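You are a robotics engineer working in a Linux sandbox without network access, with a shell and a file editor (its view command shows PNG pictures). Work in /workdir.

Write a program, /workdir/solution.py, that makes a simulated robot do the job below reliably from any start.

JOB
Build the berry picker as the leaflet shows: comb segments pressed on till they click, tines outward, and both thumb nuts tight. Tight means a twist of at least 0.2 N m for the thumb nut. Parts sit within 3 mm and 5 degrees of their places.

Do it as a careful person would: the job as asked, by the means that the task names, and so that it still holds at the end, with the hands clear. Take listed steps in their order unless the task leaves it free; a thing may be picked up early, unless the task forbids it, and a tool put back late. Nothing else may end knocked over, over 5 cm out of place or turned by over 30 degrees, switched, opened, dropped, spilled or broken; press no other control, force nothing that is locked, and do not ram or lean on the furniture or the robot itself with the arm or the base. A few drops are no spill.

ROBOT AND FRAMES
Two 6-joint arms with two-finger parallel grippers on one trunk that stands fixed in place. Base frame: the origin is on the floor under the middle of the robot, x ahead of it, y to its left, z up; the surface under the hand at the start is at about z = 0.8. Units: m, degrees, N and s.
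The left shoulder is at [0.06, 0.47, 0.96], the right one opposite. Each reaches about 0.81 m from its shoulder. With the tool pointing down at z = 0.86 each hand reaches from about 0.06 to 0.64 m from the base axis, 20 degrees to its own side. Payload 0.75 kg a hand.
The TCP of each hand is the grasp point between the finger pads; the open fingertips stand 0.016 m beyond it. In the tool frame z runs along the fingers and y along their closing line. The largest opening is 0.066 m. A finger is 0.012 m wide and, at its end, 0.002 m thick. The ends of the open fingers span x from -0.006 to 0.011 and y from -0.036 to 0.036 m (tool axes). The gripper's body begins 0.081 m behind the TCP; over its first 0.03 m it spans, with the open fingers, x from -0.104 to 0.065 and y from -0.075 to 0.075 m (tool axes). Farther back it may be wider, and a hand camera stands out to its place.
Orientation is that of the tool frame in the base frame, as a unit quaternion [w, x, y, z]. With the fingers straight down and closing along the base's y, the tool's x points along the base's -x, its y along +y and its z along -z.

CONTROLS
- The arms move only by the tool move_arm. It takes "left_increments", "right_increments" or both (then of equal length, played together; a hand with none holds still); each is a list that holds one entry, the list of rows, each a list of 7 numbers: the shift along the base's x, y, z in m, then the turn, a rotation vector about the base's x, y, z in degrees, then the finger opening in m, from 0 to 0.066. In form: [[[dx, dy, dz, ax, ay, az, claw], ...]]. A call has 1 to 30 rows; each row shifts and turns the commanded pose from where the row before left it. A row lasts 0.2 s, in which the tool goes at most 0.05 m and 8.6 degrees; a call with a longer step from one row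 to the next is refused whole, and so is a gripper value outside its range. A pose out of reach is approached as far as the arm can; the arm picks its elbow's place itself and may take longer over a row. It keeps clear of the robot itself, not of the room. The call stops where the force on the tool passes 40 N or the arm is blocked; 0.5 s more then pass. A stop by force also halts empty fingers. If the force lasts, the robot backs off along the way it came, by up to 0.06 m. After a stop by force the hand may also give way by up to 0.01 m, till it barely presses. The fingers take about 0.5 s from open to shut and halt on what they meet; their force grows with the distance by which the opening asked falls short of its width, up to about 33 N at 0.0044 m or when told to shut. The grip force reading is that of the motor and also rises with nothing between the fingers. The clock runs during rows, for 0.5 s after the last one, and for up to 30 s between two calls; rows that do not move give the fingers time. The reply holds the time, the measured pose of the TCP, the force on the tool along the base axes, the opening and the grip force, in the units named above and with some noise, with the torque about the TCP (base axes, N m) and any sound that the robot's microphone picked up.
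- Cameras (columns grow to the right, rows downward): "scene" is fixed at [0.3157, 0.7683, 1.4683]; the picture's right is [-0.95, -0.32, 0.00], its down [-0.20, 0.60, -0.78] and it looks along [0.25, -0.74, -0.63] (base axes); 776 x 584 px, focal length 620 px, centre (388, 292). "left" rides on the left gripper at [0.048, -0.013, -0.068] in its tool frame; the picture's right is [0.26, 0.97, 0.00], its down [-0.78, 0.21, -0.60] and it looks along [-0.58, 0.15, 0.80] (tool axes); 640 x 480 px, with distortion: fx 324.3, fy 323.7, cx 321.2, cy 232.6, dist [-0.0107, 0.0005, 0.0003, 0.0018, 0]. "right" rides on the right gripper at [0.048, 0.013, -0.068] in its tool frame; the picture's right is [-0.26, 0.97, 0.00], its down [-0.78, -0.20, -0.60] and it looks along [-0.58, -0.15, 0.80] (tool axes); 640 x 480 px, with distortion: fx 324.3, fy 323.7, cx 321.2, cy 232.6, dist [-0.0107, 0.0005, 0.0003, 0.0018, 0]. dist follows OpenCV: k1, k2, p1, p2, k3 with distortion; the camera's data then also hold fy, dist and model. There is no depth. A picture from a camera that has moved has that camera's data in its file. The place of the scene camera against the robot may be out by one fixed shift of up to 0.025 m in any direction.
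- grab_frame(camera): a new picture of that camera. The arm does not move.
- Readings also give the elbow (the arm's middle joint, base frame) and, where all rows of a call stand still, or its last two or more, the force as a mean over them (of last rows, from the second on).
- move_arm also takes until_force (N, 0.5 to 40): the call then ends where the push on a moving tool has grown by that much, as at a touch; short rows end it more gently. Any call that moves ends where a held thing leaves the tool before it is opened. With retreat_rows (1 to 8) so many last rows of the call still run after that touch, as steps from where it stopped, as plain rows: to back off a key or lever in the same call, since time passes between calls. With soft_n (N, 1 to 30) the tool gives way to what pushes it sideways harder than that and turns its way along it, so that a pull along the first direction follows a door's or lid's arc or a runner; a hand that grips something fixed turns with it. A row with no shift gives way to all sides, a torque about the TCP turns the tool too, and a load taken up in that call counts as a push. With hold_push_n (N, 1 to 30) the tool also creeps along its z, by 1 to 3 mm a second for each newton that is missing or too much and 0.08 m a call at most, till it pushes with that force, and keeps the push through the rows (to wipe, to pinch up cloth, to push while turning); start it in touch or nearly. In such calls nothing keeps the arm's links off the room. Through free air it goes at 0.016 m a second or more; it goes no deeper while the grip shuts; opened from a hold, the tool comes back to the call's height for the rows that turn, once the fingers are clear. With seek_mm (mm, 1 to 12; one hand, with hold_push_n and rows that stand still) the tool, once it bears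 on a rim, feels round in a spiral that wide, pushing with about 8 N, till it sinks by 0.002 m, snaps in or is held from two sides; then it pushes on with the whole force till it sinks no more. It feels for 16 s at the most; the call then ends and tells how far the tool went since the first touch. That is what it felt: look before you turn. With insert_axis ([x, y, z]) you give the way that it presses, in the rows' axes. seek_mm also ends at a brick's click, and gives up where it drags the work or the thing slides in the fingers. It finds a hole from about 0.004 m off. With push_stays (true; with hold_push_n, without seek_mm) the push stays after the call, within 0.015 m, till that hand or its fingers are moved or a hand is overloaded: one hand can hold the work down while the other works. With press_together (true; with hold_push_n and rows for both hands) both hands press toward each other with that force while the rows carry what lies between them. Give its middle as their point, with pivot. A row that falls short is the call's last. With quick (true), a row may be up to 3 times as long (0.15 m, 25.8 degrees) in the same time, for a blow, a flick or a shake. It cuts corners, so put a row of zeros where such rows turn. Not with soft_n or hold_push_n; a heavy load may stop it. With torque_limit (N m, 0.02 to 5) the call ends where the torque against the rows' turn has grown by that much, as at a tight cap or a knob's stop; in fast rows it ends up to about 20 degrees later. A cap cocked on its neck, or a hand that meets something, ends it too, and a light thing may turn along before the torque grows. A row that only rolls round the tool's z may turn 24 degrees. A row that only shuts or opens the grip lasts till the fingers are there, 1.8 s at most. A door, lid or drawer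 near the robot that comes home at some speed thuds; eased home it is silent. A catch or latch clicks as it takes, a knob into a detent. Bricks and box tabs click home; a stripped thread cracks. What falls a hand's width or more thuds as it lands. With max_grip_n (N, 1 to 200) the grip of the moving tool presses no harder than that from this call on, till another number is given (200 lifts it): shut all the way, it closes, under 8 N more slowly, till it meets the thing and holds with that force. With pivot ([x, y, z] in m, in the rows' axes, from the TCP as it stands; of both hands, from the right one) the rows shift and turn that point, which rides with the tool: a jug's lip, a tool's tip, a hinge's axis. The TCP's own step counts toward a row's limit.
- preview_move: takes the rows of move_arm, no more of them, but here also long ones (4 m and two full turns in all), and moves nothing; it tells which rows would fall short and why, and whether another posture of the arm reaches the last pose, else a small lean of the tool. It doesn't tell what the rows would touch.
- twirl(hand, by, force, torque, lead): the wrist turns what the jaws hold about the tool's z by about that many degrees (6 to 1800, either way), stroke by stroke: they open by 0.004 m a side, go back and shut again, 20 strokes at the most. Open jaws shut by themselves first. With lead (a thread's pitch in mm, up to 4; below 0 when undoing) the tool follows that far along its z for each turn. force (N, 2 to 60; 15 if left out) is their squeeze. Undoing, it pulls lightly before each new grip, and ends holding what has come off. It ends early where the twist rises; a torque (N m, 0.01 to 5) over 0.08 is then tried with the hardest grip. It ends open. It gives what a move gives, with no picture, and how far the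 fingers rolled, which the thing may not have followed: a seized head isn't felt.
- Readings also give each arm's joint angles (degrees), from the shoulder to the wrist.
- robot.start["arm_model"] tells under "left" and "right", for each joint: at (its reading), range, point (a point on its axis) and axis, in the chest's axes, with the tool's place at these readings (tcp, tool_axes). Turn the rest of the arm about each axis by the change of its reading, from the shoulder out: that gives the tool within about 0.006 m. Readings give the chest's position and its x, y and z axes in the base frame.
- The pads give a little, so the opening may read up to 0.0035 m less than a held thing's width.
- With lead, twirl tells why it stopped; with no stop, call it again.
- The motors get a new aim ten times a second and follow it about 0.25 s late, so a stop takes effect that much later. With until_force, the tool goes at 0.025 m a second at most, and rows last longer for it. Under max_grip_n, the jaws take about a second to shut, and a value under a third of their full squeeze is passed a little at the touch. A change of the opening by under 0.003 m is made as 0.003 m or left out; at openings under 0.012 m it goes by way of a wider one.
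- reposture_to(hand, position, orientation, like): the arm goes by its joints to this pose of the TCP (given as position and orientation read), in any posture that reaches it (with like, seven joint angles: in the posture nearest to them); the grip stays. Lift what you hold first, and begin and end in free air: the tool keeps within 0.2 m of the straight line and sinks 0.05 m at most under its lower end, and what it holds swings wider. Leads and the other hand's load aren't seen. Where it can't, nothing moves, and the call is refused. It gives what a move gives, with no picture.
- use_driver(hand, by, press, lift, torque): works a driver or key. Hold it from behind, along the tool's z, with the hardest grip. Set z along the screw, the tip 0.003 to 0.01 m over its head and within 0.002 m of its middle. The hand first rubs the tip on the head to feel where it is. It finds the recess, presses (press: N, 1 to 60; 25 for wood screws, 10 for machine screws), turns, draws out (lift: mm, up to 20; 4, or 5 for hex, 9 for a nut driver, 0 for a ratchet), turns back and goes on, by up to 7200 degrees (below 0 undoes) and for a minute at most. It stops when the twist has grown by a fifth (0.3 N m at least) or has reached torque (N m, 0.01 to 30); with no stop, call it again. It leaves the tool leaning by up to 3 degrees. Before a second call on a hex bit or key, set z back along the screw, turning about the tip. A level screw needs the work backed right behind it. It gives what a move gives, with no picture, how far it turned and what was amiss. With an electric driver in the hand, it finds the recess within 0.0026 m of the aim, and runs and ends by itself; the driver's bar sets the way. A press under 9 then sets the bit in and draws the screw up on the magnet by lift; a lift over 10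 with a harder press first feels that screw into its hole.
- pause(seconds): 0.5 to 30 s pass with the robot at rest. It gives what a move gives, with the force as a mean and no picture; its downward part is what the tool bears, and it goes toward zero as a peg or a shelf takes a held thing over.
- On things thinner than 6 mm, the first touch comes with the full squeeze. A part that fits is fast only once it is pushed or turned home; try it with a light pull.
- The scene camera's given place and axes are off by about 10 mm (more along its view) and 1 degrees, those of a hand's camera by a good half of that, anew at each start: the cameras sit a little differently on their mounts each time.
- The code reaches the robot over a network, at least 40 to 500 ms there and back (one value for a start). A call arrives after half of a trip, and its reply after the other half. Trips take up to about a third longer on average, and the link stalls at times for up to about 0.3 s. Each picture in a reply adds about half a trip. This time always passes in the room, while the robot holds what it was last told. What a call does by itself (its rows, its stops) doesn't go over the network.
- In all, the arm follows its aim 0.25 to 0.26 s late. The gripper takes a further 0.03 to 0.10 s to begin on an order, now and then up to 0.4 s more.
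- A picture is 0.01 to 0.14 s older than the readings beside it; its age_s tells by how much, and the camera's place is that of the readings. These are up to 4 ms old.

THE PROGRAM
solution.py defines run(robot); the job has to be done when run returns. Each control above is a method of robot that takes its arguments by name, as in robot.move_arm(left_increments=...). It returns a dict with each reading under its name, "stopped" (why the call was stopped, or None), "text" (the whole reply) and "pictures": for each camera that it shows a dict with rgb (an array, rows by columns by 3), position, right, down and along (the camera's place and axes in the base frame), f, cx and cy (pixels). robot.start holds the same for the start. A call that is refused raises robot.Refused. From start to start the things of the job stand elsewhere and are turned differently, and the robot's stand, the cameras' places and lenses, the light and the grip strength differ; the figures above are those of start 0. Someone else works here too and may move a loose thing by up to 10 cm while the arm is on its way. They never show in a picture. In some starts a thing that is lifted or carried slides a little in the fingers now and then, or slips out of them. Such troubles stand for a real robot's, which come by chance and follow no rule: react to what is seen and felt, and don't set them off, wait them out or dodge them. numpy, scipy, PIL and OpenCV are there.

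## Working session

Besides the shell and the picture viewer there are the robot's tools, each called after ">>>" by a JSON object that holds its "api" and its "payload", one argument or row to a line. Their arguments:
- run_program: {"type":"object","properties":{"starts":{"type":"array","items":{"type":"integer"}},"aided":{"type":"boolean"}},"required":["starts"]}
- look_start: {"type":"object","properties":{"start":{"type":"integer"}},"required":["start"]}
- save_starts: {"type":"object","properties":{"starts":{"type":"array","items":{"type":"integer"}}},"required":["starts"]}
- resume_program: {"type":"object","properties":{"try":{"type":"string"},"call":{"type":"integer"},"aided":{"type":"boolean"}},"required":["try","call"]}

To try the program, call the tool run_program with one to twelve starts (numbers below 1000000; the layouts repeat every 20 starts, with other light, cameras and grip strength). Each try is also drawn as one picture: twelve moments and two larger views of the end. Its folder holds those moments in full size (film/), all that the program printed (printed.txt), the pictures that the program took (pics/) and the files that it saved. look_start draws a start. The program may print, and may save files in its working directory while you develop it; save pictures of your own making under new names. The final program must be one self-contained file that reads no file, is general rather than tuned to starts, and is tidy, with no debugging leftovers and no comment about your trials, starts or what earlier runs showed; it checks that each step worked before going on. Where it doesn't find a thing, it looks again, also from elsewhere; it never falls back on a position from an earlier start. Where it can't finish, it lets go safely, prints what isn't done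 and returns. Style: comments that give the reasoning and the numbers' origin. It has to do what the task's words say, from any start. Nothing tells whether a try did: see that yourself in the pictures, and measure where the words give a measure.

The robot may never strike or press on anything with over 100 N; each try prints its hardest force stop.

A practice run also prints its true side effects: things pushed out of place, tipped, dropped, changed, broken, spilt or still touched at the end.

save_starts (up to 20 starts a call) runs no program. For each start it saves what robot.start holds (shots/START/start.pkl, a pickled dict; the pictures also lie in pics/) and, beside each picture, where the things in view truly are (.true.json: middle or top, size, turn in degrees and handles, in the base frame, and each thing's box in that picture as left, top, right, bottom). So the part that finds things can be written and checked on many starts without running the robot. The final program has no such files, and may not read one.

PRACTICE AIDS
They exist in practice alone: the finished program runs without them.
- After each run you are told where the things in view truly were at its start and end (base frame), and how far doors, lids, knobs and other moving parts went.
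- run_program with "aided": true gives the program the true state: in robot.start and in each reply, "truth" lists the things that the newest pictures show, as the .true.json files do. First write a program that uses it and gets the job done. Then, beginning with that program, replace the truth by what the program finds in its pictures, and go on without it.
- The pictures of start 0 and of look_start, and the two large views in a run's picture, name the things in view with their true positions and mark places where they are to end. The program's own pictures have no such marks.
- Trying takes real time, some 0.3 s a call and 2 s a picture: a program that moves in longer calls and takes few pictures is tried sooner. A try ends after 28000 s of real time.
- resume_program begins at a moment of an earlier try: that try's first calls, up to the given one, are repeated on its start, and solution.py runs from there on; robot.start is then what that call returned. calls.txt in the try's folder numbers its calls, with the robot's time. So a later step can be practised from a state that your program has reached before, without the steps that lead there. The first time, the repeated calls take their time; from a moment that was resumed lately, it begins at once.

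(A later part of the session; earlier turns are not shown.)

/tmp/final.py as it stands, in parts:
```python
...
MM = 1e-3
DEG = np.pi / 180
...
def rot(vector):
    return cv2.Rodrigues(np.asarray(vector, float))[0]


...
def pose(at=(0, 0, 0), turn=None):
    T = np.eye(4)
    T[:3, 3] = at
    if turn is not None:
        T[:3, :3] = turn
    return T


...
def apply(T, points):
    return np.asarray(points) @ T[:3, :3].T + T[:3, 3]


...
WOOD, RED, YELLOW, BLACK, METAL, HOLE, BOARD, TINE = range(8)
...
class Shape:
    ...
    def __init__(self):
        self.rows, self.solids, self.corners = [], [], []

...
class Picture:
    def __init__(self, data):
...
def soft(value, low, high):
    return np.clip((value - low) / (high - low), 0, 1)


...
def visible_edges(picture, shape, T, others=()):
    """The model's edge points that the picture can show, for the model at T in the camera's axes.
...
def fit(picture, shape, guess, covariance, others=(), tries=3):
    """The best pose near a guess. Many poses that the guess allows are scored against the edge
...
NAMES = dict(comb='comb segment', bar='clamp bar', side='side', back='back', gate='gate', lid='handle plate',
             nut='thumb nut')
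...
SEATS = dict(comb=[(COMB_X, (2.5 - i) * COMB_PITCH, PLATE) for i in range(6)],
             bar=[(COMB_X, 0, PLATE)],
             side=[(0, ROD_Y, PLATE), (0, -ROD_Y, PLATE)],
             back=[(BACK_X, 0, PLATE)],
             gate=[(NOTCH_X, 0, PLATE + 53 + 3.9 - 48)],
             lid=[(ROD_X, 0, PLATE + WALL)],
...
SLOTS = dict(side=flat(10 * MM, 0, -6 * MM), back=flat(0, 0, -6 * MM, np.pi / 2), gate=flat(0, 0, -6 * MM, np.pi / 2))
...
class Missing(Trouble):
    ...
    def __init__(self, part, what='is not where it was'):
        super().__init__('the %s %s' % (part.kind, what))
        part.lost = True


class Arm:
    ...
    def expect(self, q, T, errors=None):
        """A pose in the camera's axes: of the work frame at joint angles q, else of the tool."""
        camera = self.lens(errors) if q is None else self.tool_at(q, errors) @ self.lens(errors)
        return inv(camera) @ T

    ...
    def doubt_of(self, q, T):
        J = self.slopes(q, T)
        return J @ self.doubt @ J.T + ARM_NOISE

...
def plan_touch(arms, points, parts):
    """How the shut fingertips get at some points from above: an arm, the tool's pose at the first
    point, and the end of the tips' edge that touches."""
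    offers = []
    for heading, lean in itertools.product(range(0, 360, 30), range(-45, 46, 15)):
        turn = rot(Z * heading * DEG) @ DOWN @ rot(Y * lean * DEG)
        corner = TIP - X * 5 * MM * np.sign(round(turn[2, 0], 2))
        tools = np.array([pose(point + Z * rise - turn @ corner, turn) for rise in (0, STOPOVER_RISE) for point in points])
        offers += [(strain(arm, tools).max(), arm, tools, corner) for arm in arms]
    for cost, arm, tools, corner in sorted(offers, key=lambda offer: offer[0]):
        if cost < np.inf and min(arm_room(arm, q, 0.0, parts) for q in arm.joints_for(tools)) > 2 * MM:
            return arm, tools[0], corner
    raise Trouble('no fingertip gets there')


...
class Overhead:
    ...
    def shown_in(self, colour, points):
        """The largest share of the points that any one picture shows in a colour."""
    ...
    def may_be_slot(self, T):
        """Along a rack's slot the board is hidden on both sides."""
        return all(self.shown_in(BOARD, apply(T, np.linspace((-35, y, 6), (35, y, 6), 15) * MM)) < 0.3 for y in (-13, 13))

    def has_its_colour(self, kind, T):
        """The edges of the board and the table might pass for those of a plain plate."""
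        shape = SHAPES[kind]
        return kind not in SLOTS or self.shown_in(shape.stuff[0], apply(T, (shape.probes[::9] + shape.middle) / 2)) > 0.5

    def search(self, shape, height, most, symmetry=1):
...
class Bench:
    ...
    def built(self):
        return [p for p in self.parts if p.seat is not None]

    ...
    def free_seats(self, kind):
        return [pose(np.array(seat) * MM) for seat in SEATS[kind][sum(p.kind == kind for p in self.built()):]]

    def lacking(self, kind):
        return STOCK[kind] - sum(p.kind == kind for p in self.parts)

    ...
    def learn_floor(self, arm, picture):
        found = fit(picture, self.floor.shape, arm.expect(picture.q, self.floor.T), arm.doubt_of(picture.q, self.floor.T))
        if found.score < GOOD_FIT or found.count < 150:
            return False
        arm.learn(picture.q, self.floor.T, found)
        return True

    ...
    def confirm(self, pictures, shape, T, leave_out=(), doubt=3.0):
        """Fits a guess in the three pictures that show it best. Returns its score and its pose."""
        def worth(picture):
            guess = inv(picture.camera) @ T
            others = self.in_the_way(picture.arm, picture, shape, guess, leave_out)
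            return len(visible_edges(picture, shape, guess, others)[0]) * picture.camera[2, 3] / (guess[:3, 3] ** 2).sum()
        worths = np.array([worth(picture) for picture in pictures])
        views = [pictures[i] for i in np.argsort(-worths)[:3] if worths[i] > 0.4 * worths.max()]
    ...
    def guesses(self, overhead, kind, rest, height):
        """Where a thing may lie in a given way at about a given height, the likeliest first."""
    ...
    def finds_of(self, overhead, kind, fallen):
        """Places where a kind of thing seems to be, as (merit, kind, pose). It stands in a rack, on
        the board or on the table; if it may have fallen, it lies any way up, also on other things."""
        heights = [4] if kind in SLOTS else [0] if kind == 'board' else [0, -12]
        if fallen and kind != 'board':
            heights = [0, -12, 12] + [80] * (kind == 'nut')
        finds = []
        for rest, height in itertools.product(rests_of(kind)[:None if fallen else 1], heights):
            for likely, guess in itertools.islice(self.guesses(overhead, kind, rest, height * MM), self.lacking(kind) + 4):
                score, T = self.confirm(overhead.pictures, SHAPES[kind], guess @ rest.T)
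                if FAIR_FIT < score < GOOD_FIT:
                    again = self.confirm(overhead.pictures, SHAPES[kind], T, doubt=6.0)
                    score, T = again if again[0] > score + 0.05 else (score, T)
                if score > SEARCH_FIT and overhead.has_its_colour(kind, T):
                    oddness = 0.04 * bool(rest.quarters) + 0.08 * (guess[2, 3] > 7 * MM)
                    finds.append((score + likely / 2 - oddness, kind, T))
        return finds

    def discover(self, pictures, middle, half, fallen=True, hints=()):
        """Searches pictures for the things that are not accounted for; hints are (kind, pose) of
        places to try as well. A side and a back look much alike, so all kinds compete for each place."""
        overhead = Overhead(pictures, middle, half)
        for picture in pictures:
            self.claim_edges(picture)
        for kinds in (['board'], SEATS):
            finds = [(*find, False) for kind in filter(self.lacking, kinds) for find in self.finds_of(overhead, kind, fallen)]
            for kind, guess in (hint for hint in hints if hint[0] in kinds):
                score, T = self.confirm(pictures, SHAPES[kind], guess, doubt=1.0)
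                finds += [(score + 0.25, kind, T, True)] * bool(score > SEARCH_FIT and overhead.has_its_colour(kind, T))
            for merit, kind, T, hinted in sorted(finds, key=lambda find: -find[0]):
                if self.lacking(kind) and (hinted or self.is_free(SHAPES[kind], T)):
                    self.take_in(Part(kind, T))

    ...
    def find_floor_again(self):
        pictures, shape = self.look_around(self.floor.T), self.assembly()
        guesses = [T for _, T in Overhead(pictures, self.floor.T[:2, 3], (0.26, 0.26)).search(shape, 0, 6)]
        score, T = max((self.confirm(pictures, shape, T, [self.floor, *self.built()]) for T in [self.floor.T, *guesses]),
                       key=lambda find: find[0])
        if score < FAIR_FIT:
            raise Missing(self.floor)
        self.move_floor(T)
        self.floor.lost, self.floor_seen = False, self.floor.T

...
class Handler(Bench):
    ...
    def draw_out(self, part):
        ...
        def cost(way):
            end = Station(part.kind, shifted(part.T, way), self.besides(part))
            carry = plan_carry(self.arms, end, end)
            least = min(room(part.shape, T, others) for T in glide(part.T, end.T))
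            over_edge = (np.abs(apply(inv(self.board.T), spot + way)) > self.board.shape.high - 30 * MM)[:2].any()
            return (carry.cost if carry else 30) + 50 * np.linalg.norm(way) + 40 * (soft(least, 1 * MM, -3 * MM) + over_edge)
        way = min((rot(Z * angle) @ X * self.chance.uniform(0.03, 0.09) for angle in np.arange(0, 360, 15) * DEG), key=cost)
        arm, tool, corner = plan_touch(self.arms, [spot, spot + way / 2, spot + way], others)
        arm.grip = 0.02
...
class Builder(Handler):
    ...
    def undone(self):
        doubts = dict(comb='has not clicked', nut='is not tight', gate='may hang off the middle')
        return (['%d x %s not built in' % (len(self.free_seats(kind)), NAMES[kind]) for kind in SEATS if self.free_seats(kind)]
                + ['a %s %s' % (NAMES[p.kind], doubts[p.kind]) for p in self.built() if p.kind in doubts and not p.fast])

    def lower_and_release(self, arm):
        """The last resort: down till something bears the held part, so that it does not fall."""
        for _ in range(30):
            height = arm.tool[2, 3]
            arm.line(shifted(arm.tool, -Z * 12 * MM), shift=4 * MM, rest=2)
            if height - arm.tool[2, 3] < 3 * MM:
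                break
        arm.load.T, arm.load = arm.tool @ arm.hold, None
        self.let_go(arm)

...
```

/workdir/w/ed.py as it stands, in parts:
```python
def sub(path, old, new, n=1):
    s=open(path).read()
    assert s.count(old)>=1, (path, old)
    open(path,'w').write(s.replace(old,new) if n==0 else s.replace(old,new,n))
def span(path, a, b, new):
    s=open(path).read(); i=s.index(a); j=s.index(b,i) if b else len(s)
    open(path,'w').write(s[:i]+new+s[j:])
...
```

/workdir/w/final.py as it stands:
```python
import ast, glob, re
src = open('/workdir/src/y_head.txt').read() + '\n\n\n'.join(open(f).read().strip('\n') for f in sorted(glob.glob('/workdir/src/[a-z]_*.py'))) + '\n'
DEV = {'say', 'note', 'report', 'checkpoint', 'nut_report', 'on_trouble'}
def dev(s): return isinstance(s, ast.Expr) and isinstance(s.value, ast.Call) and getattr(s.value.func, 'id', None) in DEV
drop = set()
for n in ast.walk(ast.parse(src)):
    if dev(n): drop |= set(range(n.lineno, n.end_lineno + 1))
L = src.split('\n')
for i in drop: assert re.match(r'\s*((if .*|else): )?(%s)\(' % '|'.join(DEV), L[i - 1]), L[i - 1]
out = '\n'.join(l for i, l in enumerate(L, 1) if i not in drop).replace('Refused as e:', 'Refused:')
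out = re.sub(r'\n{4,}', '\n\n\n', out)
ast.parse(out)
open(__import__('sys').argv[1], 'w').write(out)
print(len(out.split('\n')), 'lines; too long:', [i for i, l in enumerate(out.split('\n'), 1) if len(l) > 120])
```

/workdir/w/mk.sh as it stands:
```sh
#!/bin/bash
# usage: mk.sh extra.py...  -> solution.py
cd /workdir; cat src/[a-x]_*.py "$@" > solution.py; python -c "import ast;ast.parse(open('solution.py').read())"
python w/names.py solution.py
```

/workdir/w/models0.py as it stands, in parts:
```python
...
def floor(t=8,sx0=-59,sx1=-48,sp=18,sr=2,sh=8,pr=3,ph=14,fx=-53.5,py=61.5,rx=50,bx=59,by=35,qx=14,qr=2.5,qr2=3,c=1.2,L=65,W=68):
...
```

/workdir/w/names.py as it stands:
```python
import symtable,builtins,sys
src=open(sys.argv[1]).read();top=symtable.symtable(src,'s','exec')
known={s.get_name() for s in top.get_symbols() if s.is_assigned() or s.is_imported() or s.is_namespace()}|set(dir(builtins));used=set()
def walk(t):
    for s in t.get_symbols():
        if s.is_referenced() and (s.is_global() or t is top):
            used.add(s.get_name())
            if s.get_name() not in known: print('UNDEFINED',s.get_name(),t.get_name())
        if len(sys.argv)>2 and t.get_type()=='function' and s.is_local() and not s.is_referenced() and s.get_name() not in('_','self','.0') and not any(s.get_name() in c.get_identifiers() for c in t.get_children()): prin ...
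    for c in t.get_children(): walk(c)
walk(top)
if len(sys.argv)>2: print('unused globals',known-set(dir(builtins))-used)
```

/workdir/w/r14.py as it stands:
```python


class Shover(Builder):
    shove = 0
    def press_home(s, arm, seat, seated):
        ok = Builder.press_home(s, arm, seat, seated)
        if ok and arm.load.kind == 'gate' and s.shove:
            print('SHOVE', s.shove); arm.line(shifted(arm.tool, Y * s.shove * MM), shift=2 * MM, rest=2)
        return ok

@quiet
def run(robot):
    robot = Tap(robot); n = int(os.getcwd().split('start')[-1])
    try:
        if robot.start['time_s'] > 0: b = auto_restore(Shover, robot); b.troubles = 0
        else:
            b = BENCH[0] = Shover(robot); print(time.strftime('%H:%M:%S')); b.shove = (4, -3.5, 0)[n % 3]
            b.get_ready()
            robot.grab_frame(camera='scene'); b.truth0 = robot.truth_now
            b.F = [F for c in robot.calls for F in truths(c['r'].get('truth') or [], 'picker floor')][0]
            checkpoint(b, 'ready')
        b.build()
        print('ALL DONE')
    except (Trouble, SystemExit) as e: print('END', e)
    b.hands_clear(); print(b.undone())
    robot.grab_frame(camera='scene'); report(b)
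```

```bash
cd /workdir && sed -n '1440,1456p' /tmp/final.py; cd w; python - <<'E'
from ed import *
sub(E,"""        tools = np.array([pose(point + Z * rise - turn @ corner, turn) for rise in (0, STOPOVER_RISE) for point in points])
""","""        tools = np.array([pose(point + Z * rise - turn @ corner, turn)
                          for rise in (0, STOPOVER_RISE) for point in points])
""")
sub(F,"""        return all(self.shown_in(BOARD, apply(T, np.linspace((-35, y, 6), (35, y, 6), 15) * MM)) < 0.3 for y in (-13, 13))
""","""        return all(self.shown_in(BOARD, apply(T, np.linspace((-35, y, 6), (35, y, 6), 15) * MM)) < 0.3
                   for y in (-13, 13))
""")
sub(F,"""        return kind not in SLOTS or self.shown_in(shape.stuff[0], apply(T, (shape.probes[::9] + shape.middle) / 2)) > 0.5
""","""        inside = apply(T, (shape.probes[::9] + shape.middle) / 2)
        return kind not in SLOTS or self.shown_in(shape.stuff[0], inside) > 0.5
""")
sub(G,"""        found = fit(picture, self.floor.shape, arm.expect(picture.q, self.floor.T), arm.doubt_of(picture.q, self.floor.T))
""","""        guess, doubt = arm.expect(picture.q, self.floor.T), arm.doubt_of(picture.q, self.floor.T)
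        found = fit(picture, self.floor.shape, guess, doubt)
""")
sub(G,"""            return len(visible_edges(picture, shape, guess, others)[0]) * picture.camera[2, 3] / (guess[:3, 3] ** 2).sum()
""","""            count = len(visible_edges(picture, shape, guess, others)[0])
            return count * picture.camera[2, 3] / (guess[:3, 3] ** 2).sum()
""")
sub(G,"""            for likely, guess in itertools.islice(self.guesses(overhead, kind, rest, height * MM), self.lacking(kind) + 4):
""","""            guesses = self.guesses(overhead, kind, rest, height * MM)
            for likely, guess in itertools.islice(guesses, self.lacking(kind) + 4):
""")
sub(G,"""            finds = [(*find, False) for kind in filter(self.lacking, kinds) for find in self.finds_of(overhead, kind, fallen)]
""","""            finds = [(*find, False) for kind in filter(self.lacking, kinds)
                     for find in self.finds_of(overhead, kind, fallen)]
""")
sub(G,"""        score, T = max((self.confirm(pictures, shape, T, [self.floor, *self.built()]) for T in [self.floor.T, *guesses]),
                       key=lambda find: find[0])
""","""        finds = [self.confirm(pictures, shape, T, [self.floor, *self.built()]) for T in [self.floor.T, *guesses]]
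        score, T = max(finds, key=lambda find: find[0])
""")
sub(H,"""            return (carry.cost if carry else 30) + 50 * np.linalg.norm(way) + 40 * (soft(least, 1 * MM, -3 * MM) + over_edge)
        way = min((rot(Z * angle) @ X * self.chance.uniform(0.03, 0.09) for angle in np.arange(0, 360, 15) * DEG), key=cost)
""","""            risk = soft(least, 1 * MM, -3 * MM) + over_edge
            return (carry.cost if carry else 30) + 50 * np.linalg.norm(way) + 40 * risk
        ways = [rot(Z * angle) @ X * self.chance.uniform(0.03, 0.09) for angle in np.arange(0, 360, 15) * DEG]
        way = min(ways, key=cost)
""")
span(I,"        return (['%d x %s not built in'","    def lower_and_release","""        counts = {kind: len(self.free_seats(kind)) for kind in SEATS}
        return (['%d x %s not built in' % (count, NAMES[kind]) for kind, count in counts.items() if count]
                + ['a %s %s' % (NAMES[p.kind], doubts[p.kind])
                   for p in self.built() if p.kind in doubts and not p.fast])

""")
sub(D,"super().__init__('the %s %s' % (part.kind, what))","super().__init__('the %s %s' % (NAMES.get(part.kind, part.kind), what))")
E
cd ..; python w/final.py /tmp/final.py; python w/names.py /tmp/final.py; w/mk.sh w/dev.py w/r14.py; cat w/dev.py | head -120
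```

```text
            pixels = picture.project(apply(inv(picture.camera), points))
            u, v, _ = hues(picture.sample(pixels[None])[0])
            suits = {BOARD: (u < -0.03) & (v - u > 0.14), RED: u > 0.3, YELLOW: v - u > 0.2}[colour]
            most = max(most, np.mean(picture.shows(pixels) & suits))
        return most

    def may_be_slot(self, T):
        """Along a rack's slot the board is hidden on both sides."""
        return all(self.shown_in(BOARD, apply(T, np.linspace((-35, y, 6), (35, y, 6), 15) * MM)) < 0.3 for y in (-13, 13))

    def has_its_colour(self, kind, T):
        """The edges of the board and the table might pass for those of a plain plate."""
        shape = SHAPES[kind]
        return kind not in SLOTS or self.shown_in(shape.stuff[0], apply(T, (shape.probes[::9] + shape.middle) / 2)) > 0.5

    def search(self, shape, height, most, symmetry=1):
        """The likeliest poses of a shape that stands at a height, the best first, with their scores."""
2575 lines; too long: []

# ---------------- development helpers (not in the final program) ----------------
import pickle, os, time
np.set_printoptions(precision=2, suppress=True, linewidth=200)
SC = np.r_[[MM] * 3, [DEG] * 3]
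class Tap:
    """logs all calls"""
    def __init__(s, robot):
        s.r = robot; s.start = robot.start; s.Refused = robot.Refused; s.calls = []; s.truth = {}; s.tag = ''
        s.note(robot.start)
    def note(s, r):
        if r.get('truth'): s.truth_now = r['truth']
    def __getattr__(s, name):
        f = getattr(s.r, name)
        def g(**kw):
            if name == 'move_arm' and s.__dict__.get('drop') and s.drop[0] + '_increments' in kw:
                for row in kw[s.drop[0] + '_increments'][0]:
                    s.drop[1] -= 1
                    if -3 <= s.drop[1] < 0: row[6] = s.drop[2]
                if s.drop[1] < 0:
                    print('DROPPED ON PURPOSE'); s.drop = None
                    rows = list(kw.values())[0][0]; rows += [[0, 0, 0, 0, 0, 0, 0.0]] * min(4, 30 - len(rows))
            r = f(**kw); s.note(r)
            s.calls.append(dict(name=name, kw=kw, tag=s.tag, r={k: ({c: {a: b for a, b in p.items() if a != 'rgb'} for c, p in v.items()} if k == 'pictures' else v) for k, v in r.items()}))
            return r
        return g
def true_pose(t):
    n = t['name']; T = flat(*t['centre'], (t.get('yaw', 0) + 90) * DEG)
    off = {'picker floor': (0, 0, -47), 'comb segment': (38.5, 0, -9), 'clamp bar': (0, 0, -14), 'picker side': (0, 0, -31), 'picker back': (0, 0, -31),
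           'berry gate': (0, 0, -26), 'handle plate': (0, 0, -26), 'thumb nut': (0, 0, -8)}.get(n, (0, 0, -9))
    return T @ pose(np.array(off) * MM)
def truths(tr, name): return [true_pose(t) for t in tr if t['name'] == name]
def brief(r):
    return ' | '.join(l for l in r['text'].split('\n') if not any(k in l for k in ('_position', '_orientation', '_moment', 'joint angles', '_elbow', 'chest ', 'joints allow', '_gripper_force', '_finger_gap', '_wrist_force', '_mean force')))
KIND={'comb segment':'comb','clamp bar':'bar','picker side':'side','picker back':'back','berry gate':'gate','handle plate':'lid','thumb nut':'nut','picker floor':'floor'}
def say(*a): print(*a)
def note(name, f, step): print('   fit %s %.2f n%d/%d' % (name, f.score, f.firm, f.count), (step / SC).round(1))
PICS = []
_photo = Arm.photo
def _p(s):
    p = _photo(s); b = BENCH[0]
    d = dict(p.__dict__); d.update(rgb=cv2.imencode('.png', p.rgb.astype(np.uint8), [cv2.IMWRITE_PNG_COMPRESSION, 1])[1], smooth=None, claimed=None, free=np.packbits(p.free), camera=None, errors=s.errors, base=s.base, arm=s.name, tool=s.tool_at(p.q), lens=s.lens(), call=len(s.robot.calls) + CALL0[0],
        hold=(s.load.kind, s.hold) if s.load else None, parts=[(x.kind, x.T, x.seat) for x in b.parts if x is not s.load], truth=getattr(s.robot, 'truth_now', None))
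    with open('pics%02d.pkl' % (len(PICS) // 45), 'ab') as f: pickle.dump(d, f)
    PICS.append(1); print('  [pic %d call %d]' % (len(PICS) - 1, d['call']))
    return p
Arm.photo = _p
BENCH = [None]; CALL0 = [0]
def checkpoint(b, tag=''):
    n = len(b.robot.calls) + CALL0[0]
    st = dict(n=n, arms=[{k: v for k, v in a.__dict__.items() if k not in ('robot', 'load', 'carry')} for a in b.arms], load=[b.parts.index(a.load) if a.load else None for a in b.arms],
              parts=[{k: v for k, v in p.__dict__.items() if k != 'shape'} for p in b.parts], extra={k: v for k, v in b.__dict__.items() if k not in ('robot', 'arms', 'parts', 'floor', 'board')})
    pickle.dump(st, open('ck_%d.pkl' % n, 'wb')); print('CHECKPOINT', n, tag, time.strftime('%H:%M:%S'), 'cpu %.0f' % time.process_time(), 't', b.arms[0].reply['time_s'], b.arms[1].reply['time_s'])
def restore(cls, robot, path):
    st = pickle.load(open('/workdir/runs/' + path, 'rb')); b = cls.__new__(cls); b.robot = robot; b.parts = []; b.arms = []; CALL0[0] = st['n']
    for d in [d for d in st['parts'] if d['kind'] in SHAPES]:
        p = Part(d['kind'], d['T']); p.__dict__.update(d); b.parts.append(p)
    for d, l in zip(st['arms'], st['load']):
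        a = Arm.__new__(Arm); a.shunned = []; a.carry = None; a.__dict__.update(d); a.robot = robot; a.load = None if l is None else b.parts[l]; b.arms.append(a)
    b.floor = b.parts[0]; b.board = [p for p in b.parts if p.kind == 'board'][0]; b.__dict__.update(st['extra']); BENCH[0] = b
    return b
def true_layout(b, i):
    import json
    T = {}
    for c in ['scene', 'left', 'right']:
        for t in json.load(open(f'/workdir/shots/{i}/pics/000_{c}.true.json'))['things']: T[(t['name'], tuple(t['centre']))] = t
    F = truths(T.values(), 'picker floor')[0]; b.F = F
    b.parts += [Part(KIND[t['name']], inv(F) @ true_pose(t)) for t in T.values() if t['name'] in KIND and t['name'] != 'picker floor']
    b.board = Part('board', flat(.02, 0, 0))
    b.parts += [b.board, Part('surroundings', flat(.02, 0, 0))] + [Part('rack', p.T @ SLOTS[p.kind]) for p in b.parts if p.kind in SLOTS]
    return F
def report(b):
    tr = getattr(b.robot, 'truth_now', [])
    F = truths(tr, 'picker floor')
    if F: print('TRUTH floor', between(b.F, F[0])[[0, 1, 5]] / SC[[0, 1, 5]], [(KIND[t['name']], *(between(F[0], true_pose(t))[[0, 1, 2]] / MM).round(1).tolist(), round(yaw_of(inv(F[0]) @ true_pose(t)) / DEG), t['tilt']) for t in tr if t['name'] in KIND and t['name'] != 'picker floor' and np.abs(between(F[0], true_pose(t))[:2]).max() < .08])

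def quiet(f):
    """the tool's reply shows the tail of the prints, so they go to a file of their own"""
    def run(robot):
        import sys, traceback
        out = sys.stdout; sys.stdout = open('log.txt', 'w', buffering=1)
        try: f(robot)
        except Exception: traceback.print_exc(file=sys.stdout)
        finally:
            sys.stdout = out; print(''.join(open('log.txt').readlines()[-3:])[-500:])
    return run

def auto_restore(cls, robot):
    import glob
    s = os.getcwd().split('start')[-1]
    for f in sorted(glob.glob(f'/workdir/runs/*_start{s}/ck_*.pkl'), reverse=True):
        n = f.split('ck_')[-1][:-4]
        try: L = [l.split() for l in open(os.path.dirname(f) + '/calls.txt')]
        except OSError: continue
        if any(l[0] == n and abs(float(l[1]) - robot.start['time_s']) < .06 for l in L):
            print('restored', f); return restore(cls, robot, f.split('runs/')[1])
    raise SystemExit('no checkpoint')

def nut_report(b, arm):
    tr = getattr(b.robot, 'truth_now', [])
    print('      truth', [(t['centre'], t['yaw'], t['tilt']) for t in tr if t['name'] == 'thumb nut' and t['centre'][2] > .85], [(t['centre'][:2], t['yaw']) for t in tr if t['name'] == 'picker floor'])


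def on_trouble(b):
    b.robot.grab_frame(camera='scene')
    print('TRUE', [(KIND.get(t['name'], t['name']), *(apply(inv(b.F), t['centre']) / MM).round().tolist(), t.get('yaw'), t.get('tilt')) for t in b.robot.truth_now if t['name'] in KIND or 'block' in t['name']] if hasattr(b, 'F') else '')
    checkpoint(b, 'trouble')
    b.troubles = getattr(b, 'troubles', 0) + 1
    if b.troubles > 7: raise SystemExit('too many troubles')
```

```bash
cd /workdir && sed -i 's/b.shove = (4, -3.5, 0)\[n % 3\]/b.shove = (4, -4)[n % 2]/' w/r14.py && w/mk.sh w/dev.py w/r14.py
```

```text
(no output)
```

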